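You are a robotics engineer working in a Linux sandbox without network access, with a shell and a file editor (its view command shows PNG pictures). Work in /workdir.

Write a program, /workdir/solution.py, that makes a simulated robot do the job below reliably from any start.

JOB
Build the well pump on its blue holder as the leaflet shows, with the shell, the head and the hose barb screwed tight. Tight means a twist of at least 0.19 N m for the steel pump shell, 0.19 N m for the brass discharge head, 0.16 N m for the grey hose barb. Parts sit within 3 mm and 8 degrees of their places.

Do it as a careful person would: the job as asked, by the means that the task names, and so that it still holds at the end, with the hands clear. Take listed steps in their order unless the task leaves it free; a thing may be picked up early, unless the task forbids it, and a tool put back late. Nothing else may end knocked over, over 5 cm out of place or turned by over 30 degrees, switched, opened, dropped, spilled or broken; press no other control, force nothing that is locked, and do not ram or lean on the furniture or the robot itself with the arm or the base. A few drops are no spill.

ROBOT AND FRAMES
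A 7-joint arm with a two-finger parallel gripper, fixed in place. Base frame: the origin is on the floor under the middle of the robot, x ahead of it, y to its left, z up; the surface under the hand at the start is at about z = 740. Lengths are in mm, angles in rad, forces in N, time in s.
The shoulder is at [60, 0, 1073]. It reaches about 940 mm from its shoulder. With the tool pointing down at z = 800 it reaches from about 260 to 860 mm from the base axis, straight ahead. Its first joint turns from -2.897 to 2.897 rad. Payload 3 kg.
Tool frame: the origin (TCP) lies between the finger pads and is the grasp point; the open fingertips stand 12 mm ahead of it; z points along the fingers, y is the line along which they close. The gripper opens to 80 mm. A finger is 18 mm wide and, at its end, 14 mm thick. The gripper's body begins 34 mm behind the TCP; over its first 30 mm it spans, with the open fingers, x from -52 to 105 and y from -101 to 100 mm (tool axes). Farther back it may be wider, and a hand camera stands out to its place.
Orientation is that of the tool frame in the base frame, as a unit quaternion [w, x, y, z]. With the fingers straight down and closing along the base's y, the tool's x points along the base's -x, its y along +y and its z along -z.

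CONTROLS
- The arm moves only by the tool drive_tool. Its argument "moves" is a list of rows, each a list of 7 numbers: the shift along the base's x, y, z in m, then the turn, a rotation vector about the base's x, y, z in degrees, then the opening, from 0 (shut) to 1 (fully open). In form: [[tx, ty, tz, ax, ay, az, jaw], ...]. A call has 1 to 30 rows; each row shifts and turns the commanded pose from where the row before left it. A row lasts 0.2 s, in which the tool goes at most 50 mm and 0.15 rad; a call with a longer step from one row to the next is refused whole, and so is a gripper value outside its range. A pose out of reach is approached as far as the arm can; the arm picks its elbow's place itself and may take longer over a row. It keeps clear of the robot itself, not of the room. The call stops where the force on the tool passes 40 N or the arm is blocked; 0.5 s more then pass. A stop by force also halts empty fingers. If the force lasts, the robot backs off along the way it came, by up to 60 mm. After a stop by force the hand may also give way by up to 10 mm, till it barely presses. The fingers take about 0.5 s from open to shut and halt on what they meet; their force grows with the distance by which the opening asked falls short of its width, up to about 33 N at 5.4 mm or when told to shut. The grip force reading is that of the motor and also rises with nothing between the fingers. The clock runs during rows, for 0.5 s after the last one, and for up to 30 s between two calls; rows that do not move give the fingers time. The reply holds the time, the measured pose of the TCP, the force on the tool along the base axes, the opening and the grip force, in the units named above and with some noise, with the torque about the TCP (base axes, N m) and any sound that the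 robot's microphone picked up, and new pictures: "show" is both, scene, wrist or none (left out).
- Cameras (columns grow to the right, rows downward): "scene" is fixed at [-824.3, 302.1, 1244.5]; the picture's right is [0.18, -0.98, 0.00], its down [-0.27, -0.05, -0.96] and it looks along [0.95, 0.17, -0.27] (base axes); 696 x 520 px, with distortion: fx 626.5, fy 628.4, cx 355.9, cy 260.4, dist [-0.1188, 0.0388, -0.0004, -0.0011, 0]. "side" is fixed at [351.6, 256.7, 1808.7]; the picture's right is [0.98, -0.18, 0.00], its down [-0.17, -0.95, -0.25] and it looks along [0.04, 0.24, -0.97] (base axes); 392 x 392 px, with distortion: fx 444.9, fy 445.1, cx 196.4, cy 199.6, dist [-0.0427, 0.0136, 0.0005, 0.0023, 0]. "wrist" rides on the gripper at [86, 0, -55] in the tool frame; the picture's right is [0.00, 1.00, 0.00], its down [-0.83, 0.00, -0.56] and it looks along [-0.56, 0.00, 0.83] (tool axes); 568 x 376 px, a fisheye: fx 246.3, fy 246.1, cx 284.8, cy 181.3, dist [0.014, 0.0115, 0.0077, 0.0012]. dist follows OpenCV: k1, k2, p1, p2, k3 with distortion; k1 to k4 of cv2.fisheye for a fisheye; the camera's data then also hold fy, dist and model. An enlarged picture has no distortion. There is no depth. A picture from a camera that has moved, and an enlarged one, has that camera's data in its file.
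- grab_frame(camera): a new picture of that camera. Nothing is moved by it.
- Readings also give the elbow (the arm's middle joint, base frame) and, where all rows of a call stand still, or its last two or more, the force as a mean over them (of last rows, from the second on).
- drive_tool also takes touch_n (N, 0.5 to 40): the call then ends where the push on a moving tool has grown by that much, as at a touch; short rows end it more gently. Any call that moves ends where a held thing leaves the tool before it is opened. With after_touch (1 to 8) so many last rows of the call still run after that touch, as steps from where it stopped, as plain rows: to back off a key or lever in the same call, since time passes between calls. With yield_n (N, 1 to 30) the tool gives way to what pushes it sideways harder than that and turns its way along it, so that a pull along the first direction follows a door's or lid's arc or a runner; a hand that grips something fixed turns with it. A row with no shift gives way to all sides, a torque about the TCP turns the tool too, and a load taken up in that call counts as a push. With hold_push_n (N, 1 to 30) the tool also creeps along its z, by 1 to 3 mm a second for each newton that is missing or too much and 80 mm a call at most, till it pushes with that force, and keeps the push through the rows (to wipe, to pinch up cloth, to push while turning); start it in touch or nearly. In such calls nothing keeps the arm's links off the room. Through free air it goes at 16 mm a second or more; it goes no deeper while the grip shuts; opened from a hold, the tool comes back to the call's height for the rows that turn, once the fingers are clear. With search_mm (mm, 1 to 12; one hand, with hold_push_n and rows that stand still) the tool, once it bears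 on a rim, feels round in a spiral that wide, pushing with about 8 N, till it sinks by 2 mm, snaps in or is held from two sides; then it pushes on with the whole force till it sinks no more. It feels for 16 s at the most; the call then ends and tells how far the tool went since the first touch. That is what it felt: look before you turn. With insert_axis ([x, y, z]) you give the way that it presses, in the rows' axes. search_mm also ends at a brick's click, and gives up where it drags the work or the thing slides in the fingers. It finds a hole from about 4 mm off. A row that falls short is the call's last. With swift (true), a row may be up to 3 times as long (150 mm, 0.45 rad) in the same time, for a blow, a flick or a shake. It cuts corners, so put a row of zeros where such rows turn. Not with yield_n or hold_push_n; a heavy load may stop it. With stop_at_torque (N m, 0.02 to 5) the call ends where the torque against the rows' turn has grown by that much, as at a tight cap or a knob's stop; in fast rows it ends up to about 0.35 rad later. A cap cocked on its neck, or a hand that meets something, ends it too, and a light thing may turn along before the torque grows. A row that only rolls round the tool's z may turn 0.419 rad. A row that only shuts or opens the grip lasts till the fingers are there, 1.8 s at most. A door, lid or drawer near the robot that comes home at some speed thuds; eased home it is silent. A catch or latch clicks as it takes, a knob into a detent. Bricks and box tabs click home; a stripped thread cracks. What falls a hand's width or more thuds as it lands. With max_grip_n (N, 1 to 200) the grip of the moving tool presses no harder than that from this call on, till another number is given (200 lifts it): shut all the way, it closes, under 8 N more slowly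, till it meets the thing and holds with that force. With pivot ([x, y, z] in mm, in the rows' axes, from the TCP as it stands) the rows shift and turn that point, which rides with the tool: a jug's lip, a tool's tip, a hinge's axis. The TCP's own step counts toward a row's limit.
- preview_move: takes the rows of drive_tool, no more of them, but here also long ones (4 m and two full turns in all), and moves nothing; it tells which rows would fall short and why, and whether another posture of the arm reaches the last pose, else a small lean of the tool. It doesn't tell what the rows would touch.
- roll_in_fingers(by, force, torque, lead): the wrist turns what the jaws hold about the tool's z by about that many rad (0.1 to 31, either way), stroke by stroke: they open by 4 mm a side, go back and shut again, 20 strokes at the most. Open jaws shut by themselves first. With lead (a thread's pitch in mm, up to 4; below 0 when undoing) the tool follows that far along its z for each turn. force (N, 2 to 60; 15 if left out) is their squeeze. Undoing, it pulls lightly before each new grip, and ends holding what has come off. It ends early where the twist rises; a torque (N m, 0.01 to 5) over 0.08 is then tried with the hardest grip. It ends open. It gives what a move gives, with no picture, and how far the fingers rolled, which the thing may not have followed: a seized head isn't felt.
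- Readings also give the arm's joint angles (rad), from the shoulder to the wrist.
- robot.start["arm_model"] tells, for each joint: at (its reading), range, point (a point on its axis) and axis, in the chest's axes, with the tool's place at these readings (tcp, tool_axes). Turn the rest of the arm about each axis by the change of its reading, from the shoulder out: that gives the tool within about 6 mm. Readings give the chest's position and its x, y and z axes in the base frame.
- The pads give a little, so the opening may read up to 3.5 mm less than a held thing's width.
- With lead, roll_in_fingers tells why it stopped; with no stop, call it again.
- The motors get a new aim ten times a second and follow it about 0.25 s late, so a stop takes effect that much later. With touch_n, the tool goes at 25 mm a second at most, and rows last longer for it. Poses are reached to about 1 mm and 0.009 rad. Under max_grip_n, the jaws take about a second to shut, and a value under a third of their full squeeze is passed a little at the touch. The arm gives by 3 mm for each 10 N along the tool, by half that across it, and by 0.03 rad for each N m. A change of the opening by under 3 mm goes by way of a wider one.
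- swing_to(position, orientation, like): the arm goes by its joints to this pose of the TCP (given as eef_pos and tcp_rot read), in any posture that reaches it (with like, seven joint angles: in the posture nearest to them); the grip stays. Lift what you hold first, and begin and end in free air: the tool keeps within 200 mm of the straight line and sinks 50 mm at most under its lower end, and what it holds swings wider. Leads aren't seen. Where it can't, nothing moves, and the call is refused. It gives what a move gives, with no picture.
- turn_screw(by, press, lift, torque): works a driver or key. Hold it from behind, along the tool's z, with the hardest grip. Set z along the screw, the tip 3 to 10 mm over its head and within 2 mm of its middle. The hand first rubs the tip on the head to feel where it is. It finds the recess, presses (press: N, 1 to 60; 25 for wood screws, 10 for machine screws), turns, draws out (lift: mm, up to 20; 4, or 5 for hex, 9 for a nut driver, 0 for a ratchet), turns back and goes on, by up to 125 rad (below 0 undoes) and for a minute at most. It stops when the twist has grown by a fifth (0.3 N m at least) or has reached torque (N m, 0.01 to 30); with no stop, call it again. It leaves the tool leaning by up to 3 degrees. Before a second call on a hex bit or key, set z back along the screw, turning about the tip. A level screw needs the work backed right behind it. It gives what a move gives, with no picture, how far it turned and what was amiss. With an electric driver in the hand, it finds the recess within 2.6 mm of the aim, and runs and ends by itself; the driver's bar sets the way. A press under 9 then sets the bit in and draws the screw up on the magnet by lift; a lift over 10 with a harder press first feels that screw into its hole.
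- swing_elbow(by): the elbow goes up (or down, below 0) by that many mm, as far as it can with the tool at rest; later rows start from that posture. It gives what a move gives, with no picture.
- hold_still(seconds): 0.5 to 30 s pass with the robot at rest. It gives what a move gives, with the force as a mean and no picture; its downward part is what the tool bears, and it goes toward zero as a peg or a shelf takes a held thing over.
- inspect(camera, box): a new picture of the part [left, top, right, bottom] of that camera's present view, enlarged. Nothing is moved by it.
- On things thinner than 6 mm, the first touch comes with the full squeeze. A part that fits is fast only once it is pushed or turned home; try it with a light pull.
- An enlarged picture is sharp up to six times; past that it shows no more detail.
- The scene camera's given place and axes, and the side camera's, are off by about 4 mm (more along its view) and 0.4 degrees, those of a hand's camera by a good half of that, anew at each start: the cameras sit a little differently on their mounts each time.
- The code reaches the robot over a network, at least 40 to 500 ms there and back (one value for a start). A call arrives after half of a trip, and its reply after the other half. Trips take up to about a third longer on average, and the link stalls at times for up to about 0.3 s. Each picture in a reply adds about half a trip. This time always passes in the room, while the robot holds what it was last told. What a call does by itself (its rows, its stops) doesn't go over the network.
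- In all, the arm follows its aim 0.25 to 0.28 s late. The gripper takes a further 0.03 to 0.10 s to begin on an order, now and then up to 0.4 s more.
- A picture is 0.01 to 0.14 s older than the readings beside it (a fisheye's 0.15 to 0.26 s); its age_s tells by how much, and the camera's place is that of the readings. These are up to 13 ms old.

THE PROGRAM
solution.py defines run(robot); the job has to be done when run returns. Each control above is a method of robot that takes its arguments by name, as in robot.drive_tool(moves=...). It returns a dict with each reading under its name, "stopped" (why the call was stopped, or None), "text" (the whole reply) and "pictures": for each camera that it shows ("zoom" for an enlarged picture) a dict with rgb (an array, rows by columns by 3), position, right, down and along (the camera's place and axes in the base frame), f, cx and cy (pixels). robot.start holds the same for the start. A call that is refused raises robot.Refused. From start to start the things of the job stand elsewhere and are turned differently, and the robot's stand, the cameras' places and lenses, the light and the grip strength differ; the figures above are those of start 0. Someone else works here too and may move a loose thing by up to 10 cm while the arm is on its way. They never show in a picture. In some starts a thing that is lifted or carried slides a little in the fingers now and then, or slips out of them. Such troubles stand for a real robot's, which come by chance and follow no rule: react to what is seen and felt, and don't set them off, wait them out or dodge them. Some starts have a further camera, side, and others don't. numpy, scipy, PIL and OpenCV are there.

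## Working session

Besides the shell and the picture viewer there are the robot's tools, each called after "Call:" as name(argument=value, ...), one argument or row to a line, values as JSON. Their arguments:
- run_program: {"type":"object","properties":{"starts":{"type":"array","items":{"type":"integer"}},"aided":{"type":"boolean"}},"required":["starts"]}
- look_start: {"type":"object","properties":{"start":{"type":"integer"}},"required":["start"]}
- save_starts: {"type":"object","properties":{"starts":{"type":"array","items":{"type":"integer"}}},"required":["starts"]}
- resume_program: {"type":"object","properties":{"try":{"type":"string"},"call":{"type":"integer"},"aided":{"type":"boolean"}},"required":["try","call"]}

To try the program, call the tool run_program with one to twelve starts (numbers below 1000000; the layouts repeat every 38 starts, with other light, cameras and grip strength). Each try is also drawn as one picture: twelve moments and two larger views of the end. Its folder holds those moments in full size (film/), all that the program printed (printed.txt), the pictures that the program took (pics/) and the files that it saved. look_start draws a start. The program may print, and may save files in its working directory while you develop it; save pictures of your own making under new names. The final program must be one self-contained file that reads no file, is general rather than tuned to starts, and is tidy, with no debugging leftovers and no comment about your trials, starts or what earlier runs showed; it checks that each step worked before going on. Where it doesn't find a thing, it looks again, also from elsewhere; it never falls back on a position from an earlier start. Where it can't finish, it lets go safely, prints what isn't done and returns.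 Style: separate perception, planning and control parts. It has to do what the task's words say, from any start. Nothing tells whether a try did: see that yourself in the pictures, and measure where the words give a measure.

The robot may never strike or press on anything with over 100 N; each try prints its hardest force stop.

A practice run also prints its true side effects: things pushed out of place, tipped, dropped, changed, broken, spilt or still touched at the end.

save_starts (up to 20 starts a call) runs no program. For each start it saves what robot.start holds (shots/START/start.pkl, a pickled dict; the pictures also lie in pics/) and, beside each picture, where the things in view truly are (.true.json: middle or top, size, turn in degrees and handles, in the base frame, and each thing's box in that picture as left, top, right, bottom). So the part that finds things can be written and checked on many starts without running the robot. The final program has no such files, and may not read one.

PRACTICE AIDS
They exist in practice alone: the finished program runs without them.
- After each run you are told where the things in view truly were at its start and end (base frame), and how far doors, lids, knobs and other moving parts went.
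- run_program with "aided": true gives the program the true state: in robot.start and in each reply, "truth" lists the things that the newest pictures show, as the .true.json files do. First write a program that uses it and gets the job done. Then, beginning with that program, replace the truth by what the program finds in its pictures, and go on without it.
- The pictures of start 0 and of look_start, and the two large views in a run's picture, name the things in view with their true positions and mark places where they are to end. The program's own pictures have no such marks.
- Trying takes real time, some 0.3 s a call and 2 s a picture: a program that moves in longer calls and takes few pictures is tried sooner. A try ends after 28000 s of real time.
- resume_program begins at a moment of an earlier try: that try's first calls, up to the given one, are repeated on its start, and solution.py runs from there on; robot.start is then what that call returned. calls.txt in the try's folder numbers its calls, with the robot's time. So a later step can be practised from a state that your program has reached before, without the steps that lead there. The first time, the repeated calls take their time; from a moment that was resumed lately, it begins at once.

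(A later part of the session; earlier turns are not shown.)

```bash
cd /workdir; cat src/e_parts.py src/f_reach.py
```

```text
# =============================================================================
# Perception: loose parts and other things on the bench
# =============================================================================

@dataclass(eq=False)
class Part:
    kind: str
    pose: Pose
    score: float = 1.0

    def hull(self):
        """Points whose convex hull is the part's."""
        section = SHAPES[self.kind].section
        return self.pose.to_world(np.concatenate([ring(radius, z, 16)[0] for radius, z in section]))


# For each kind, in the order of the search: a ring (radius, height) on its upper face, and the
# least and most by which brightness, warmth and greenness there differ from the bench round it.
LOOKS = {
    "shell": ((15, 108), (-2.0, -0.2, -0.15), (-0.3, 0.35, 0.15)),
    "head": ((13, 44), (-0.9, 0.45, 0.05), (0.8, 1.4, 0.4)),
    "bearing": ((17, 10), (-0.8, -0.35, 0.15), (0.2, 0.1, 1.0)),
    "poppet": ((3, 24), (-0.8, 0.6, -0.3), (0.3, 2.2, 0.2)),
    "diffuser": ((15, 24), (-1.4, -0.15, -0.1), (-0.3, 0.15, 0.05)),
    "impeller": ((12, 3), (-0.4, 0.05, -0.03), (0.6, 0.35, 0.12)),
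    "barb": ((15, 16), (-0.6, -0.2, -0.1), (0.15, 0.05, 0.05)),
    "screen": ((12, 0), (-0.4, -0.1, -0.06), (0.15, 0.1, 0.06)),
}
CLEAR_SIGHTING, FAIR_SIGHTING = 0.72, 0.55
TINTS = np.array([[1 / 3, 1 / 3, 1 / 3], [1, 0, -1], [-0.5, 1, -0.5]], np.float32).T


class RimFinder:
    """Lays a picture onto the bench's plane, one pixel to a mm, where level rims are circles."""

    def __init__(self, picture, bench_z, half=230):
        ray = picture.pose.R @ np.r_[(picture.size / 2 - picture.centre) / picture.focal, 1]
        middle = picture.pose.p + ray * (bench_z - picture.pose.p[2]) / min(ray[2], -0.3)
        self.spots = grid_shifts(half, 1.0).reshape(2 * half + 1, -1, 3) + [*middle[:2], bench_z]
        self.picture, self.eye = picture, picture.pose.p - self.spots[0, 0]
        pixels = picture.project(self.spots)
        flat = sample(cv2.GaussianBlur(picture.log, (0, 0), 0.4 * picture.scale_at(middle)), pixels)
        flat = cv2.GaussianBlur(flat, (0, 0), 0.8)
        free = cv2.erode(sample(picture.free, pixels), np.ones((5, 5))) > 0.99
        gx, gy = cv2.Sobel(flat, -1, 1, 0), cv2.Sobel(flat, -1, 0, 1)
        xx, yy, xy = ((a * b).sum(axis=-1) for a, b in ((gx, gx), (gy, gy), (gx, gy)))
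        grain = np.percentile((xx + yy)[free], 35) if free.any() else 1.0
        weight = (free / (xx + yy + 9 * grain + 1e-3)).astype(np.float32)
        self.directions = (xx - yy) * weight, 2 * xy * weight

    def rim(self, radius, z):
        """For each spot, how well the edges run along a rim that is centred over it."""
        grow = self.eye[2] / max(self.eye[2] - z, 0.3 * self.eye[2])
        reach = int(radius * grow) + 2
        y, x = np.mgrid[-reach:reach + 1, -reach:reach + 1]
        band = (1 - np.abs(np.hypot(x, y) - radius * grow)).clip(0)
        match = sum(cv2.filter2D(direction, -1, band * wave(2 * np.arctan2(y, x)) / band.sum())
                    for direction, wave in zip(self.directions, (np.cos, np.sin)))
        return cv2.warpAffine(match, np.c_[grow * np.eye(2), (1 - grow) * self.eye[:2]], match.shape[::-1],
                              flags=cv2.INTER_LINEAR | cv2.WARP_INVERSE_MAP)

    def places(self, kind):
        """The spots where a part of this kind may stand, the likeliest first."""
        match = np.mean([self.rim(*rim) for rim in SHAPES[kind].rims], axis=0)
        peaks = (match >= cv2.dilate(match, np.ones((9, 9)))) & (match > 0.3)
        places = self.spots[peaks][np.argsort(-match[peaks])[:40]]
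        misfits = (colour_misfit(self.picture, kind, place) for place in places)
        return [place for place, misfit in zip(places, misfits) if misfit is not None and misfit < 0.2]


def colour_misfit(picture, kind, place):
    """By how much the colour at a place lies outside of what this kind shows; None if out of view."""
    face_ring, least, most = LOOKS[kind]
    face = place + ring(*face_ring, 16)[0]
    bench = place + np.concatenate([ring(radius, 0, 24)[0] for radius in (35, 45, 60)])
    face, bench = face[picture.shows(face)], bench[picture.shows(bench)]
    if len(face) < 10 or len(bench) < 10:
        return None
    tint = (np.median(picture.colours(face), axis=0) - np.median(picture.colours(bench), axis=0)) @ TINTS
    return float(np.abs(tint - tint.clip(least, most)).sum())


def sighting(picture, kind, place, span=2.0):
    """The best upright part of this kind within span of the place; None if that is out of view."""
    shape, eye = SHAPES[kind], picture.pose.p - place
    misfit = colour_misfit(picture, kind, place)
    if misfit is None:
        return None
    curves = turned_edges(shape, eye)
    curve_of = np.repeat(np.arange(len(curves)), [len(points) for points, _ in curves])
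    points, tangents = joined(curves)
    facing = ~shape.hides(points, eye)
    seen = facing & picture.shows(place + points)
    if seen.sum() < 0.7 * facing.sum():
        return None
    shifts = grid_shifts(span, 0.67)
    support = shift_support(picture, place + points[seen], tangents[seen], shifts)
    best = support.mean(axis=1).argmax()
    weakest = min((support[best, curve_of[seen] == rim].mean() for rim in range(len(shape.rims))
                   if (curve_of[seen] == rim).sum() >= 12), default=0.0)
    return Part(kind, Pose(place + shifts[best], np.eye(3)), (support[best].mean() + weakest) / 2 - min(misfit, 0.5))


def agreed_sighting(stations, kind, place):
    """The part as the two best stations see it; each station is a list of pictures."""
    seen = [max(filter(None, (sighting(picture, kind, place) for picture in pictures)),
                key=lambda part: part.score, default=None) for pictures in stations]
    seen = sorted(filter(None, seen), key=lambda part: -part.score)[:2]
    if not seen:
        return None
    score = np.mean([part.score for part in seen]) - 0.05 * (len(seen) < 2)
    return Part(kind, seen[0].pose.toward(seen[-1].pose, 0.5), score)


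def find_parts(stations, wanted, holder):
    """The upright parts in the stations' pictures, at most as many of each kind as are wanted.

    Clear sightings come first. What is found is marked as hidden in the pictures, so that it
    isn't taken for something else too.
    """
    pictures = sum(stations, [])
    finders = [RimFinder(picture, holder.p[2]) for picture in pictures]
    found, places = [], {}

    def missing(kind):
        return wanted.get(kind, 0) > sum(part.kind == kind for part in found)

    def vacant(kind, place):
        return ((np.abs(holder.to_local(place)[:2]) > PLATE_HALF).any()
                and all(gap(place, part.pose.p) > SHAPES[kind].radius + SHAPES[part.kind].radius - 5 for part in found))

    for least in np.linspace(CLEAR_SIGHTING, FAIR_SIGHTING, 3):
        for kind in filter(missing, LOOKS):
            if kind not in places:
                places[kind] = thinned([place for finder in finders for place in finder.places(kind)], 3)
            parts = filter(None, (agreed_sighting(stations, kind, place) for place in places[kind] if vacant(kind, place)))
            for part in sorted(parts, key=lambda part: -part.score):
                if part.score > least and missing(kind) and vacant(kind, part.pose.p):
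                    found.append(part)
                    for picture in pictures:
                        picture.hide(part.hull())
    return found


def thinned(places, spacing):
    kept = []
    for place in places:
        if all(gap(place, other) > spacing for other in kept):
            kept.append(place)
    return kept


def exact_outline(kind):
    return impeller_outline if kind == "impeller" else outline_of(kind)


def spins_of(kind):
    """The turns about its axis from which to start the fit of a part, and how far each may be off."""
    return (rad([0, -12, 12, -24, 24]), 0.3) if kind == "impeller" else ([0.0], 0.0)


def fit_spun(picture, part, spread, reach):
    """The best fit of a part near its pose, with the turn of an impeller's bore."""
    spins, play = spins_of(part.kind)
    return max((fit_pose([picture], exact_outline(part.kind), part.pose.nudged([0, 0, 0, 0, 0, spin]), (*spread, play), reach)
                for spin in spins), key=lambda fit: fit.match)


def fit_close(picture, part):
    """The exact pose of an upright part from near by."""
    pose = fit_standing(picture, outline_of(part.kind), part.pose, 5).pose
    return fit_spun(picture, Part(part.kind, pose), (2, 2, 0, 0, 0), 1.5)


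def fit_held(picture, part, tool):
    """The pose of a part in the fingers, which may have slid along them or swivelled between them."""
    near = fit_spun(picture, part, (2, 2, 0, 0.03, 0.03), 2)
    swivel = np.linalg.norm(near.pose.R[:, 2] - part.pose.R[:, 2])
    if swivel * SHAPES[part.kind].height < 1.0:
        near = fit_spun(picture, part, (2, 2, 0, 0, 0), 2)
    steady = gap(near.pose.p, part.pose.p) < 1.5
    if steady and near.match > 0.6:
        return near
    grip, outline = tool.inverse() @ near.pose, exact_outline(part.kind)
    fits = []
    for swivel in rad(np.arange(-20, 21, 5)):
        pose = tool.nudged([0, 0, 0, 0, swivel, 0]) @ grip
        pose = pose.shifted(best_shift(picture, outline, pose, grid_shifts(12, 0.8, tool.R.T[::2]), 2.5))
        fits.append(fit_pose([picture], outline, pose, (3, 3, 3, 0.1, 0.1, spins_of(part.kind)[1]), reach=2))
    wide = max(fits, key=lambda fit: fit.match)
    return wide if wide.match > near.match + 0.1 * steady else near


def fit_on_axis(picture, kind, holder, heights):
    """The best fit of a part that is threaded on the pump's axis at one of the heights."""
    def outline(eye):
        points, tangents = outline_of(kind)(eye)
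        seen = ~SHAPES["holder"].hides(points + span.mean() * UP, eye + span.mean() * UP)
        return points[seen], tangents[seen]

    fits = []
    for span in np.array_split(heights, max(1, len(heights) // 16)):
        pose = holder.shifted(span[0] * UP)
        pose = pose.shifted(best_shift(picture, outline, pose, (span - span[0])[:, None] * UP, 2.0))
        fits.append(fit_pose([picture], outline, pose, (0.5, 0.5, 3, 0.05, 0.05, 0), reach=1.5))
    return max(fits, key=lambda fit: fit.match)


def find_clutter(frames, holder):
    """Posts (x, y, radius, top) that cover whatever stands out in colour in all of the frames."""
    spots = holder.to_world(grid_shifts(600, 20))
    heights = np.arange(8, 120, 10)
    cells = spots[:, None] + heights[:, None] * UP
    votes, views = np.zeros((2, *cells.shape[:2]))
    for frame in frames:
        hue = (128 + 80 * cv2.GaussianBlur(frame.log, (0, 0), 1.0) @ TINTS).clip(0, 255).astype(np.uint8)
        odd = cv2.absdiff(hue, cv2.medianBlur(hue, 141))[..., 1:].max(axis=-1) > 80 * 0.22
        busy = cv2.morphologyEx(frame.log, cv2.MORPH_GRADIENT, np.ones((7, 7)))
        odd = cv2.dilate(np.float32(odd & (busy.max(axis=-1) > 0.3)), np.ones((7, 7)))
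        shown = frame.shows(cells)
        views += shown
        votes += shown * (sample(odd, frame.project(cells)) > 0.5)
    filled = np.cumprod((votes == views) & (views > (heights > 20)), axis=1).sum(axis=1)
    square = filled.reshape(int(np.sqrt(len(filled))), -1)
    filled = grey_opening(square, size=(2, 2)).ravel()
    return np.c_[spots[:, :2], np.full(len(spots), 12.0), holder.p[2] + 10 * filled + 5][filled > 0]


# =============================================================================
# Planning: the arm's reach and the room it needs
# =============================================================================

def lattice(xs, ys, zs, radius):
    """Balls (x, y, z, radius) on a grid."""
    return np.array([[x, y, z, radius] for x in xs for y in ys for z in zs], float)


def string(a, b, count, radius):
    """Balls (x, y, z, radius) along a line."""
    return np.c_[np.linspace(a, b, count), np.full(count, float(radius))]


def swollen(balls, margin):
    return np.concatenate(balls) + [0, 0, 0, margin]


# The hand in the tool frame, and the links from the shoulder with all joints at zero.
PALM_ROW = np.linspace(-92, 92, 13)
HAND_BALLS = swollen([
    lattice((-9, 9), PALM_ROW, (-44.5,), 10), lattice((-12, 12), PALM_ROW, (-62,), 10),
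    lattice((-16, 16), PALM_ROW, (-80, -92), 10), lattice((-34, -44), (-8, 8), (-54, -64, -74), 8),
    *(lattice((x,), (-6, 6), (z,), 7) for x, z in ((85, -65), (95, -58), (102, -68), (91, -75))),
    string((30, 0, -95), (82, 0, -73), 6, 7), string((0, 0, -138), (0, 0, -200), 3, 47),
    lattice((-10, 10), (-50, -68), (-130,), 22), string((0, 50, -115), (0, 92, -115), 4, 13)], 2.5)
FINGER_BALLS = swollen([lattice((-6, 0, 6), (3, 11), (9, 2, -5), 3),
                        lattice((-5, 5), (13, 22), (-13, -21, -29), 5)], 1.5)
LINK_BALLS = {
    2: swollen([string((0, 0, 150), (0, 0, 256), 3, 62), lattice((82, 82), (-50, 0, 50), (316,), 58)], 12),
    3: swollen([string((60, 0, 340), (0, 0, 420), 3, 62)], 12),
    4: swollen([string((0, 0, 440), (0, 0, 490), 2, 60), string((0, 45, 520), (0, 50, 530), 2, 50),
                string((0, 80, 560), (0, 92, 650), 4, 34), lattice((0,), (45, 75), (700,), 53)], 6),
    5: swollen([lattice((0, -44), (0,), (700,), 53), lattice((-88,), (0,), (670, 715), 52)], 5),
}
ROBOT_POSTS = np.array([[-160.0, 175.0, 40.0, 2000.0]])     # the camera mast: x, y, radius, top
TRUNK_RADIUS, TRUNK_TOP = 115.0, 1200.0


def hand_balls(opening, held=None):
    """The hand as balls in the tool frame; held is a Part whose pose is in that frame."""
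    fingers = FINGER_BALLS + [0, opening / 2, 0, 0]
    balls = [HAND_BALLS, fingers, fingers * [1, -1, 1, 1]]
    if held is not None:
        shape = SHAPES[held.kind]
        points = np.concatenate([ring(shape.radius - 5, z, 12)[0]
                                 for z in np.linspace(5, shape.height - 5, int(shape.height / 15) + 2)])
        balls.append(np.c_[held.pose.to_world(points), np.full(len(points), 9.0)])
    return np.concatenate(balls)


class Obstacles:
    """The bench with upright posts (x, y, radius, top) and boxes (pose, half size) on it."""

    def __init__(self, posts, boxes):
        self.posts = np.concatenate([np.reshape(posts, (-1, 4)), ROBOT_POSTS])
        self.boxes = boxes

    def clearance(self, places, axes, balls):
        """For each placement of a body of balls, its least distance from the obstacles."""
        centres = places[:, None] + balls[:, :3] @ axes.transpose(0, 2, 1)
        points, radii = centres.reshape(-1, 3), np.tile(balls[:, 3], len(places))
        distance = np.where(points[:, 2] - radii < BENCH_Z - 1, points[:, 2] - BENCH_Z, np.inf)
        outside = np.maximum(points[:, :2].min(axis=0) - self.posts[:, :2], self.posts[:, :2] - points[:, :2].max(axis=0))
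        gaps = np.maximum(outside.max(axis=1) - self.posts[:, 2], points[:, 2].min() - self.posts[:, 3])
        for x, y, radius, top in self.posts[gaps < radii.max() + 40]:
            near = np.flatnonzero(points[:, 2] - radii < top + 40)
            out = np.hypot(points[near, 0] - x, points[near, 1] - y) - radius
            over = points[near, 2] - top
            span = np.where((out > 0) & (over > 0), np.hypot(out, over), np.maximum(out, over))
            distance[near] = np.minimum(distance[near], span)
        for pose, half in self.boxes:
            out = np.abs(pose.to_local(points)) - half
            distance = np.minimum(distance, np.linalg.norm(out.clip(0), axis=1) + out.max(axis=1).clip(None, 0))
        return (distance - radii).reshape(len(places), -1).min(axis=1).clip(None, 40)


class Chain:
    """The arm's kinematics. Joint angles come in batches, one posture to a row."""

    def __init__(self, start):
        model = start["arm_model"]
        self.low, self.high = np.array(model["range"], float).T
        self.points = np.array(model["point"], float) + start["chest position"]
        self.axes = unit(np.array(model["axis"], float))
        self.tcp = Pose(np.array(model["tcp"], float) + start["chest position"],
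                        Rotation.from_matrix(np.array(model["tool_axes"], float).T).as_matrix())
        straight = -np.array([model["at"]], float)
        places, axes = self.links(straight)
        self.tcp = self.tool_pose(straight[0])
        self.points = places[0] + np.einsum("jab,jb->ja", axes[0], self.points)
        self.axes = np.einsum("jab,jb->ja", axes[0], self.axes)
        self.shoulder = self.points[0]

    def links(self, q):
        """How each link is shifted and turned from where it is with all joints at zero."""
        turns = Rotation.from_rotvec((q[..., None] * self.axes).reshape(-1, 3)).as_matrix().reshape(-1, 7, 3, 3)
        places, axes = [np.zeros((len(q), 3))], [np.eye(3)]
        for joint, point in enumerate(self.points):
            places.append(places[-1] + (axes[-1] @ (point - turns[:, joint] @ point)[..., None])[..., 0])
            axes.append(axes[-1] @ turns[:, joint])
        return np.stack(places[1:], axis=1), np.stack(axes[1:], axis=1)

    def tool(self, q, links=None):
        places, axes = links or self.links(q)
        return places[:, 6] + axes[:, 6] @ self.tcp.p, axes[:, 6] @ self.tcp.R

    def tool_pose(self, q):
        place, axes = self.tool(q[None])
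        return Pose(place[0], axes[0])

    def follow(self, q, goal_places, goal_axes, rounds=4, liked=None):
        """Postures that reach the goals from q by the least joint motion, and which of them do."""
        for count in range(rounds + 1):
            places, axes = links = self.links(q)
            place, turned = self.tool(q, links)
            error = np.c_[(goal_places - place) / 400, turn_vector(goal_axes @ turned.transpose(0, 2, 1))]
            if count == rounds:
                return q, np.linalg.norm(error, axis=1) < 0.003
            spins = np.einsum("njab,jb->nja", axes, self.axes)
            levers = place[:, None] - places - np.einsum("njab,jb->nja", axes, self.points)
            rates = np.concatenate([np.cross(spins, levers) / 400, spins], axis=2)
            drift = 0 * q if liked is None or count > rounds - 5 else 0.15 * (liked - q) * [0, 0, 1, 0, 0.2, 0, 0]
            wanted = error - np.einsum("njk,nj->nk", rates, drift)
            gram = rates.transpose(0, 2, 1) @ rates + 2e-4 * np.eye(6)
            step = drift + (rates @ np.linalg.solve(gram, wanted[..., None]))[..., 0]
            step /= np.maximum(1, np.abs(step).max(axis=1, keepdims=True) / 0.5)
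            q = (q + step).clip(self.low, self.high)

    def postures(self, goals):
        """A spread of postures that reach the goals, with the index of each one's goal."""
        seeds, index = [], []
        for number, goal in enumerate(goals):
            out = bearing_of(goal.p - self.shoulder)
            for swing, twist in ((0, 0), (0.9, -0.7), (-0.9, 0.7), (0, 1.5), (0, -1.5), (0, 2.7), (0, -2.7)):
                seeds.append([out - 0.6 * swing, 0.7, swing, 1.6, twist, 0.8, 0])
                index.append(number)
        q, index = np.array(seeds), np.array(index)
        places, axes = (v[index] for v in stacked(goals))
        left = self.tool(q)[1].transpose(0, 2, 1) @ axes
        roll = np.arctan2(left[:, 1, 0] - left[:, 0, 1], left[:, 0, 0] + left[:, 1, 1])
        middle = (self.low[6] + self.high[6]) / 2
        q[:, 6] = middle + wrap(roll - middle)
        q, reached = self.follow(q, places, axes, 22, liked=q)
        return q[reached], index[reached]

    def slack(self, q):
        """How far each posture is from a joint's limit or a stretched elbow."""
        return np.minimum(np.minimum(q - self.low, self.high - q).min(axis=1), q[:, 3] - 0.5)

    def clearance(self, q, obstacles, balls=None):
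        """The least distance from the obstacles of the links, and of the hand if its balls are given."""
        places, axes = links = self.links(q)
        least = np.min([obstacles.clearance(places[:, link], axes[:, link], own + [*self.shoulder, 0])
                        for link, own in LINK_BALLS.items()], axis=0)
        if balls is not None:
            trunk = Obstacles([*obstacles.posts, [*self.shoulder[:2], TRUNK_RADIUS, TRUNK_TOP]], obstacles.boxes)
            least = np.minimum(least, trunk.clearance(*self.tool(q, links), balls))
        return least


@dataclass
class Visit:
    """A way to bring the tool straight down to a pose: its postures there and above it."""
    choice: int
    pose: Pose
    above: Pose
    posture: np.ndarray
    posture_above: np.ndarray
    cost: float


def plan_visit(chain, obstacles, goals, costs, balls, rise, now, hand_obstacles=None):
    """The best of the goals to come down to from `rise` above it, or None if there is no room."""
    heights = np.linspace(0, rise, int(np.ceil(rise / 15)) + 1)
    places, axes = stacked(goals)
    room = np.full(len(goals), 40.0)
    for height in heights:
        left = np.flatnonzero(room > 0)
        if not len(left):
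            return None
        room[left] = np.minimum(room[left], (hand_obstacles or obstacles).clearance(
            places[left] + height * UP, axes[left], balls))
    left = np.flatnonzero(room > 0)
    if not len(left):
        return None
    low, index = chain.postures([goals[number] for number in left])
    if not len(low):
        return None
    index = left[index]
    q, slack, arm_room = low, np.full(len(low), 0.5), np.full(len(low), 40.0)
    for height in np.linspace(0, rise, int(np.ceil(rise / 30)) + 1):
        q, reached = chain.follow(q, places[index] + height * UP, axes[index])
        slack = np.minimum(slack, np.where(reached, chain.slack(q), -1))
        arm_room = np.minimum(arm_room, chain.clearance(q, obstacles))
    cost = (np.asarray(costs, float)[index] + 0.25 * np.linalg.norm(q - now, axis=1) + 0.5 * np.abs(low[:, 2])
            + 3 * np.exp(-slack.clip(0) / 0.15) + 4 * np.exp(-room[index] / 5) + 4 * np.exp(-arm_room.clip(0) / 12))
    cost[(slack < 0.05) | (arm_room < 0)] = np.inf
    best = cost.argmin()
    if np.isinf(cost[best]):
        return None
    goal = goals[index[best]]
    return Visit(int(index[best]), goal, goal.shifted(rise * UP), low[best], q[best], float(cost[best]))


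def raised_postures(chain, q, obstacles, balls):
    """The postures, by height, through which the tool can rise straight up from q."""
    start = chain.tool_pose(q)
    least = min(0.0, chain.clearance(q[None], obstacles, balls)[0]) - 1
    found, q = {0: q}, q[None]
    for height in range(30, 331, 30):
        q, reached = chain.follow(q, start.p[None] + height * UP, start.R[None])
        if not reached[0] or chain.slack(q)[0] < 0.02 or chain.clearance(q, obstacles, balls)[0] < least:
            break
        found[height] = q[0]
    return found


def swing_stops(chain, obstacles, balls, corners):
    """The postures at which to break a swing through the corner postures; None if it lacks room."""
    stops = []
    for a, b in zip(corners, corners[1:]):
        path, share = np.linspace(a, b, 25), np.linspace(0, 1, 25)
        room = chain.clearance(path, obstacles, balls)
        margin = 15 * np.sin(np.pi * share) * min(1, np.abs(b - a).max() / 0.4) + min(room[0], 0) * (1 - share ** 2)
        if (room < margin - 1).any():
            return None
        places = chain.tool(path)[0]
        bow = np.linalg.norm(places - np.linspace(places[0], places[-1], 25), axis=1).max()
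        sag = min(places[0, 2], places[-1, 2]) - places[:, 2].min()
        stops += list(np.linspace(a, b, 2 + int(np.sqrt(max(bow / 130, sag / 30))))[1:])
    return stops


def plan_route(chain, obstacles, balls, now, goal):
    """How far to rise first, and the postures to swing through to end at or above the goal."""
    starts, ends = (raised_postures(chain, q, obstacles, balls) for q in (now, goal))
    pairs = sorted(((a, b) for a in starts for b in ends if a % 60 == b % 60 == 0), key=sum)
    for a, b in pairs + [(max(starts), max(ends))]:
        stops = swing_stops(chain, obstacles, balls, [starts[a], ends[b]])
        if stops is not None:
            return a, stops
    a, b = starts[max(starts)], ends[max(ends)]
    for draw_back in (0.3, 0.6, 0.9):
        stops = swing_stops(chain, obstacles, balls, [a, (a + b) / 2 - [0, draw_back, 0, 0, 0, 0, 0], b])
        if stops is not None:
            return max(starts), stops
    return None
```

```bash
cd /workdir; cat src/g_plan.py src/h_arm.py
```

```text
# =============================================================================
# Planning: the bench as it is known, and what to do on it
# =============================================================================

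HEADINGS = rad(np.arange(0, 360, 15))
LEANS = rad([0, 15, 30, 43])
FINE_HEADINGS = rad(np.arange(0, 360, 6))
FINE_LEANS = rad([0, 7, 15, 22, 30, 37, 43, 50])
LOOK_RISE = 130.0           # how far over its grasp the hand stops to look at a part
JAW_PLAY = 14.0             # how much wider than a part the fingers come down
RELEASE_PLAY = 8.0          # how much wider than a part they open on the pump
UNKNOWN_TOP = 275.0         # how high anything may stand on a bench that isn't surveyed yet
LOOSE_TOP = 112.0           # how high a loose part may stand wherever someone has put it


def slab(height):
    return standing((0, 0)), np.array([2000.0, 2000.0, height])


class World:
    """What is known of the bench."""

    def __init__(self):
        self.holder = None
        self.leaflet = None
        self.clutter = []
        self.kit_area = []          # the places where the kit's parts stood
        self.parts = []
        self.built = []

    def wanted(self):
        """How many parts of each kind are not on the pump yet."""
        return Counter(step.kind for step in STEPS if step not in self.built)

    def parts_of(self, kind):
        return [part for part in self.parts if part.kind == kind]

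    def set_clutter(self, posts):
        """Keeps the posts that stand for neither a known part nor the holder."""
        known = [(self.holder.p, 110), *((part.pose.p, SHAPES[part.kind].radius + 25) for part in self.parts)]
        self.clutter = [post for post in posts if all(gap(post, place) > reach for place, reach in known)]

    def pump_posts(self, built, slim=0.0):
        rings = [(50 - slim, 31), (27 - slim, 75), (SHAFT_RADIUS + 0.2, SHAFT_TOP)]
        rings += [(SHAPES[step.kind].radius - slim, step.seat + SHAPES[step.kind].height) for step in built]
        return [[*self.holder.p[:2], radius, self.holder.p[2] + top] for radius, top in rings]

    def fixed_boxes(self):
        """The holder's plate, the leaflet, and whatever may stand behind the kit and beside the leaflet."""
        foot, top = LEAFLET_CORNERS[1:3] * [0, 1, 1]
        board = Pose((foot + top) / 2, turn([np.arctan2(*(top - foot)[:0:-1]), 0, 0]))
        half = np.array([LEAFLET_CORNERS[1, 0] + 6, np.linalg.norm(top - foot) / 2 + 6, 6])
        boxes = [(self.holder, np.r_[PLATE_HALF, 12]), (self.leaflet @ board, half)]
        area = self.holder.to_local([self.holder.p, *self.kit_area])
        low, high = area.min(axis=0), area.max(axis=0)
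        back = self.holder.to_local(self.leaflet.p)[1] - 15
        for x, y in ((low[0] - 555, back), (high[0] + 555, back), (0, max(back, high[1]) + 70)):
            boxes.append((self.holder @ standing((x, y), 0) @ board, np.r_[500, half[1:]]))
        return boxes

    def obstacles(self, without=(), built=None, slim=0.0, floor=0.0):
        """What the arm has to keep off; `built` stands in for the steps done so far."""
        if self.leaflet is None:
            return Obstacles([], [slab(UNKNOWN_TOP)])
        posts = self.pump_posts(self.built if built is None else built, slim) + list(self.clutter)
        for part in self.parts:
            if part not in without:
                hull = part.hull()
                middle = part.pose.to_world(SHAPES[part.kind].height / 2 * UP)
                posts.append([*middle[:2], max(gap(point, middle) for point in hull) + 1.5, hull[:, 2].max()])
        return Obstacles(posts, self.fixed_boxes() + [slab(floor)] * (floor > 0))

    def hide_fixed(self, picture):
        """Marks the leaflet and the pump as hidden in a picture."""
        picture.hide(self.leaflet.to_world(LEAFLET_CORNERS))
        picture.hide(self.holder.to_world(np.r_[rectangle(PLATE_HALF, 0), rectangle(PLATE_HALF, PLATE_TOP)]))
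        for _, _, radius, top in self.pump_posts(self.built)[1:]:
            picture.hide(self.holder.to_world(np.r_[ring(radius, 0, 16)[0], ring(radius, top - self.holder.p[2], 16)[0]]))


def view_pose(point, heading, lean, distance, off_axis):
    """The tool pose from which the camera sees the point, off_axis toward its picture's top."""
    camera = Pose(np.zeros(3), hand_axes(heading, lean)) @ CAMERA_IN_TOOL
    ray = camera.R @ [0, -np.sin(off_axis), np.cos(off_axis)]
    return Pose(point - distance * ray - camera.p, hand_axes(heading, lean))


def grasp_pose(part, heading, lean):
    return Pose(part.pose.to_world(GRIPS[part.kind].height_at(lean) * UP), hand_axes(heading, lean))


class Planner:
    """Chooses grasps, places and postures. `now` is the arm's present posture."""

    def __init__(self, chain, world):
        self.chain, self.world = chain, world

    def view(self, point, heading, leans, distance, off_axis, opening, now):
        options = [(side, lean) for side in rad([0, -15, 15, -30, 30, -50, 50]) for lean in rad(leans)]
        return plan_visit(self.chain, self.world.obstacles(floor=LOOSE_TOP),
                          [view_pose(point, heading + side, lean, distance, off_axis) for side, lean in options],
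                          [2.5 * abs(side) + 3 * abs(lean - rad(leans[0])) for side, lean in options],
                          hand_balls(opening), 0, now)

    def grasp(self, part, leans, now, without=(), built=None):
        """The best visit to take a part with one of the leans, or None."""
        headings = FINE_HEADINGS if leans is FINE_LEANS else HEADINGS
        options = [(heading, lean) for lean in leans for heading in headings]
        return plan_visit(self.chain, self.world.obstacles(without, built),
                          [grasp_pose(part, *option) for option in options], [2.0 * lean for _, lean in options],
                          hand_balls(GRIPS[part.kind].width + JAW_PLAY), LOOK_RISE, now,
                          self.world.obstacles([part, *without], built, slim=4.0 * self.on_pump(part.pose.p)))

    def on_pump(self, place):
        return gap(place, self.world.holder.p) < 10

    def pump_goal(self, held, height, yaw):
        """The tool pose that has the held part on the pump's axis."""
        return self.world.holder @ standing((0, 0), height, yaw) @ held.pose.inverse()

    def lowest_reach(self, step, held):
        """How low the hand can bring the held part on the pump; None if that isn't low enough."""
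        heights = np.arange(step.hover, step.rest - 0.1, -0.5)
        shaft = [*self.world.holder.p[:2], SHAFT_RADIUS + 2.5, self.world.holder.p[2] + SHAFT_TOP + 2.5]
        pump = Obstacles([shaft, *self.world.pump_posts(STEPS[:STEPS.index(step)], slim=4.0)], [])
        room = pump.clearance(*stacked([self.pump_goal(held, height, 0) for height in heights]),
                              hand_balls(GRIPS[step.kind].width + RELEASE_PLAY))
        lowest = max(heights[room < 0.1], default=step.rest - 0.5) + 0.5
        return lowest if lowest <= step.rest + step.glide else None

    def fitting_leans(self, step):
        """The leans of those grasps with which the step's part can be put on."""
        part = Part(step.kind, standing((0, 0)))
        leans = LEANS[:2] if step.kind == "impeller" else LEANS
        return [lean for lean in leans if self.lowest_reach(
            step, Part(step.kind, grasp_pose(part, 0, lean).inverse() @ part.pose)) is not None]

    def placing(self, step, held, now):
        """The visit that puts the held part on, the part's yaw and the lowest height; or None."""
        lowest = self.lowest_reach(step, held)
        if lowest is None:
            return None
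        yaws = HEADINGS[::4] if step.kind == "impeller" else HEADINGS
        visit = plan_visit(self.chain, self.world.obstacles(), [self.pump_goal(held, lowest, yaw) for yaw in yaws],
                           np.zeros(len(yaws)), hand_balls(GRIPS[step.kind].width + RELEASE_PLAY),
                           step.hover - lowest, now, self.world.obstacles(slim=5.0))
        return visit and (visit, yaws[visit.choice], lowest)

    def wrench(self, step, now):
        """The visit to take a part that rests on its thread from straight above."""
        grip = WRENCH_GRIPS[step.kind]
        place = self.world.holder.p + (step.rest + grip.height) * UP
        return plan_visit(self.chain, self.world.obstacles(), [Pose(place, hand_axes(h)) for h in HEADINGS],
                          np.zeros(len(HEADINGS)), hand_balls(grip.width + JAW_PLAY),
                          SHAPES[step.kind].height - grip.height + 30, now, self.world.obstacles(slim=4.0))

    def clear_height(self, tool, held):
        """How high the tool has to rise to be clear of what is under it, with what it holds."""
        near_pump = gap(tool.p, self.world.holder.p) < 150
        top = max(post[3] for post in self.world.pump_posts(self.world.built)) if near_pump else BENCH_Z + LOOSE_TOP
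        return top + 25 + (GRIPS[held.kind].height if held else 0)

    def spare_places(self, kind):
        """Open places within the kit's area, the roomiest and handiest first."""
        holder, posts = self.world.holder, self.world.obstacles().posts
        spots = holder.to_world(grid_shifts(400, 20))
        outline = cv2.convexHull(np.float32([holder.p, *self.world.kit_area])[:, :2].copy())
        spots = spots[[cv2.pointPolygonTest(outline, (x, y), False) > 0 for x, y, _ in spots.tolist()]]
        room = (np.linalg.norm(spots[:, None, :2] - posts[:, :2], axis=2) - posts[:, 2]).min(axis=1) - SHAPES[kind].radius
        apart = np.linalg.norm(spots - holder.p, axis=1)
        reach = np.linalg.norm((spots - self.chain.shoulder)[:, :2], axis=1)
        merit = room.clip(None, 70) + 0.3 * apart.clip(None, 220) - 0.2 * (np.abs(reach - 520) - 120).clip(0)
        order = [index for index in np.argsort(-merit) if room[index] > 18 and apart[index] > 115]
        return thinned(spots[order], 45)

    def parking(self, held, now, keep_free=None):
        """A visit that stands the held part where it is easy to take again, and its pose there."""
        step = next(step for step in STEPS if step.kind == held.kind and step not in self.world.built)
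        leans, built = self.fitting_leans(step), STEPS[:STEPS.index(step)]
        fallback = None
        for spot in self.spare_places(held.kind)[:14]:
            poses = [Pose(spot, turn(yaw * UP)) for yaw in HEADINGS]
            visit = plan_visit(self.chain, self.world.obstacles(), [pose @ held.pose.inverse() for pose in poses],
                               np.zeros(len(poses)), hand_balls(GRIPS[held.kind].width + JAW_PLAY), LOOK_RISE, now)
            if visit is not None:
                plan = visit, poses[visit.choice]
                fallback = fallback or plan
                if ((keep_free is None or gap(spot, keep_free.pose.p) > 170)
                        and self.grasp(Part(held.kind, plan[1]), leans, now, built=built)):
                    return plan
        return fallback

    def best_grasp(self, parts, leans, now):
        """The part that is easiest to take and the visit for it, or None."""
        plans = [(part, self.grasp(part, leans, now)) for part in parts]
        return min((plan for plan in plans if plan[1]), key=lambda plan: plan[1].cost, default=None)

    def blocker(self, part, leans, now):
        """A neighbour that keeps the hand from the part and the visit to take it away, or None."""
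        near = sorted((other for other in self.world.parts if other is not part and gap(other.pose.p, part.pose.p) < 300),
                      key=lambda other: gap(other.pose.p, part.pose.p))
        if not self.grasp(part, leans, now, without=near):
            return None
        for other in near[::-1]:
            fewer = [kept for kept in near if kept is not other]
            if self.grasp(part, leans, now, without=fewer):
                near = fewer
        return self.best_grasp(near, leans, now)

    def first_move(self, parts, now):
        """What to stand elsewhere, one of the parts or what blocks one, with the visit to take it."""
        for leans in (LEANS, FINE_LEANS):
            plan = self.best_grasp(parts, leans, now) or next(
                filter(None, (self.blocker(part, leans, now) for part in parts)), None)
            if plan:
                return plan
        return None

    def soon_out_of_reach(self, now):
        """The parts that the growing pump would keep the hand from when their turn comes."""
        parts = []
        for index, step in enumerate(STEPS):
            if step not in self.world.built and step.number > 12:
                gone = [part for part in self.world.parts if part.kind in {done.kind for done in STEPS[:index]}]
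                parts += [part for part in self.world.parts_of(step.kind)
                          if not self.grasp(part, LEANS, now, without=gone, built=STEPS[:index])]
        return parts


# =============================================================================
# Control
# =============================================================================

FULL_OPENING = 80.0


class Setback(Exception):
    """A step did not work this time."""


def pose_of(reading):
    w, x, y, z = reading["tcp_rot"]
    return Pose(np.array(reading["eef_pos"], float), Rotation.from_quat([x, y, z, w]).as_matrix())


class Arm:
    """Moves the tool. `aim` is the pose from which the next rows count."""

    def __init__(self, robot):
        self.robot = robot
        self.reading = robot.start
        self.aim = self.pose
        self.jaw = min(self.opening, FULL_OPENING)

    @property
    def pose(self):
        return pose_of(self.reading)

    @property
    def opening(self):
        return self.reading["opening"]

    @property
    def joints(self):
        return np.array(self.reading["joint angles"], float)

    def call(self, control, **arguments):
        """Runs one of the robot's controls and counts on from where the tool then is."""
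        try:
            self.reading = getattr(self.robot, control)(**arguments)
        except self.robot.Refused as refusal:
            raise Setback(f"the robot refused {control}: {refusal}") from refusal
        self.aim = self.pose
        return self.reading

    def drive(self, goal, step=45.0, pause=0, **options):
        """Goes straight to the goal and tells whether it got there."""
        shift, swing = goal.p - self.aim.p, turn_vector(goal.R @ self.aim.R.T)
        count = int(np.ceil(max(np.linalg.norm(shift) / step, np.linalg.norm(swing) / 0.12, 1)))
        jaw = min(self.jaw / FULL_OPENING, 1.0)
        rows = [[*(shift / count / 1000).tolist(), *np.degrees(swing / count).tolist(), jaw]] * count
        rows += [[0.0] * 6 + [jaw]] * pause
        for first in range(0, len(rows), 30):
            if self.call("drive_tool", moves=rows[first:first + 30], show="none", **options)["stopped"]:
                return False
        if np.linalg.norm(self.pose.p - goal.p) > 8 or np.linalg.norm(turn_vector(self.pose.R @ goal.R.T)) > 0.05:
            return False
        if not {"hold_push_n", "yield_n"} & set(options):
            self.aim = goal
        return True

    def move(self, goal, **options):
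        if not self.drive(goal, **options):
            raise Setback("the hand was stopped on its way")

    def rise(self, height, **options):
        self.move(self.aim.shifted(height * UP), **options)

    def swing(self, goal, posture):
        x, y, z, w = Rotation.from_matrix(goal.R).as_quat().tolist()
        reply = self.call("swing_to", position=goal.p.tolist(), orientation=[w, x, y, z], like=posture.tolist())
        if reply["stopped"] or np.linalg.norm(self.pose.p - goal.p) > 10:
            raise Setback("the arm was stopped in a swing")
        self.aim = goal

    def settle(self, goal, tip=np.zeros(3), within=0.35, tries=6):
        """Corrects the aim until the tool, and most exactly its point `tip`, reads as at the goal."""
        self.move(goal)
        for _ in range(tries):
            off, twist = goal.to_world(tip) - self.pose.to_world(tip), turn_vector(goal.R @ self.pose.R.T)
            askew = np.linalg.norm(twist) > 0.008
            if np.hypot(*off[:2]) < within and abs(off[2]) < 0.8 and not askew:
                break
            axes = turn(0.6 * askew * twist) @ self.aim.R
            self.move(Pose(self.aim.to_world(tip) + 0.65 * off - axes @ tip, axes))
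        self.aim = goal

    def set_jaws(self, opening, **options):
        self.jaw = min(opening, FULL_OPENING)
        self.drive(self.aim, pause=1, **options)


class Eye:
    """The hand camera, with the error of its mount once that is measured."""

    def __init__(self, arm):
        self.arm = arm
        self.lens = Camera(arm.robot.start["pictures"].get("wrist")
                           or arm.robot.grab_frame(camera="wrist")["pictures"]["wrist"])
        self.mount = np.zeros(6)

    def picture(self, data, mask_hand=True):
        picture = Picture(data, self.arm.pose @ CAMERA_IN_TOOL)
        picture.pose = picture.given.nudged(self.mount)
        for corners in hand_blocks(self.arm.opening) if mask_hand else ():
            picture.hide(self.arm.pose.to_world(corners))
        return picture

    def frame(self):
        """A picture of the camera's whole view."""
        return self.picture(self.arm.robot.grab_frame(camera="wrist")["pictures"]["wrist"])

    def look(self, point, radius, mask_hand=True):
        """An enlarged picture of the ball round a point."""
        view = self.arm.pose @ CAMERA_IN_TOOL
        half = max(20.0, 1.1 * self.lens.focal[0] * np.arctan2(radius, np.linalg.norm(point - view.p)))
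        middle = self.lens.project(point, view).clip(20, self.lens.size - 20)
        box = np.r_[(middle - half).clip(0), np.minimum(middle + half, self.lens.size)].astype(int)
        return self.picture(self.arm.robot.inspect(camera="wrist", box=box.tolist())["pictures"]["zoom"], mask_hand)


def hand_blocks(opening):
    """The corners of the blocks that cover the hand as its camera sees it, in the tool frame."""
    w = opening / 2
    blocks = [((-9.5, 9.5), (w - 0.3, w + 15), (-8, 12.5)), ((-11, 11), (w + 5, w + 28), (-36, -6)),
              ((-22, 22), (0, 104), (-60, -33))]
    return [lattice(xs, side * np.array(ys), zs, 0)[:, :3] for xs, ys, zs in blocks for side in (-1, 1)]
```

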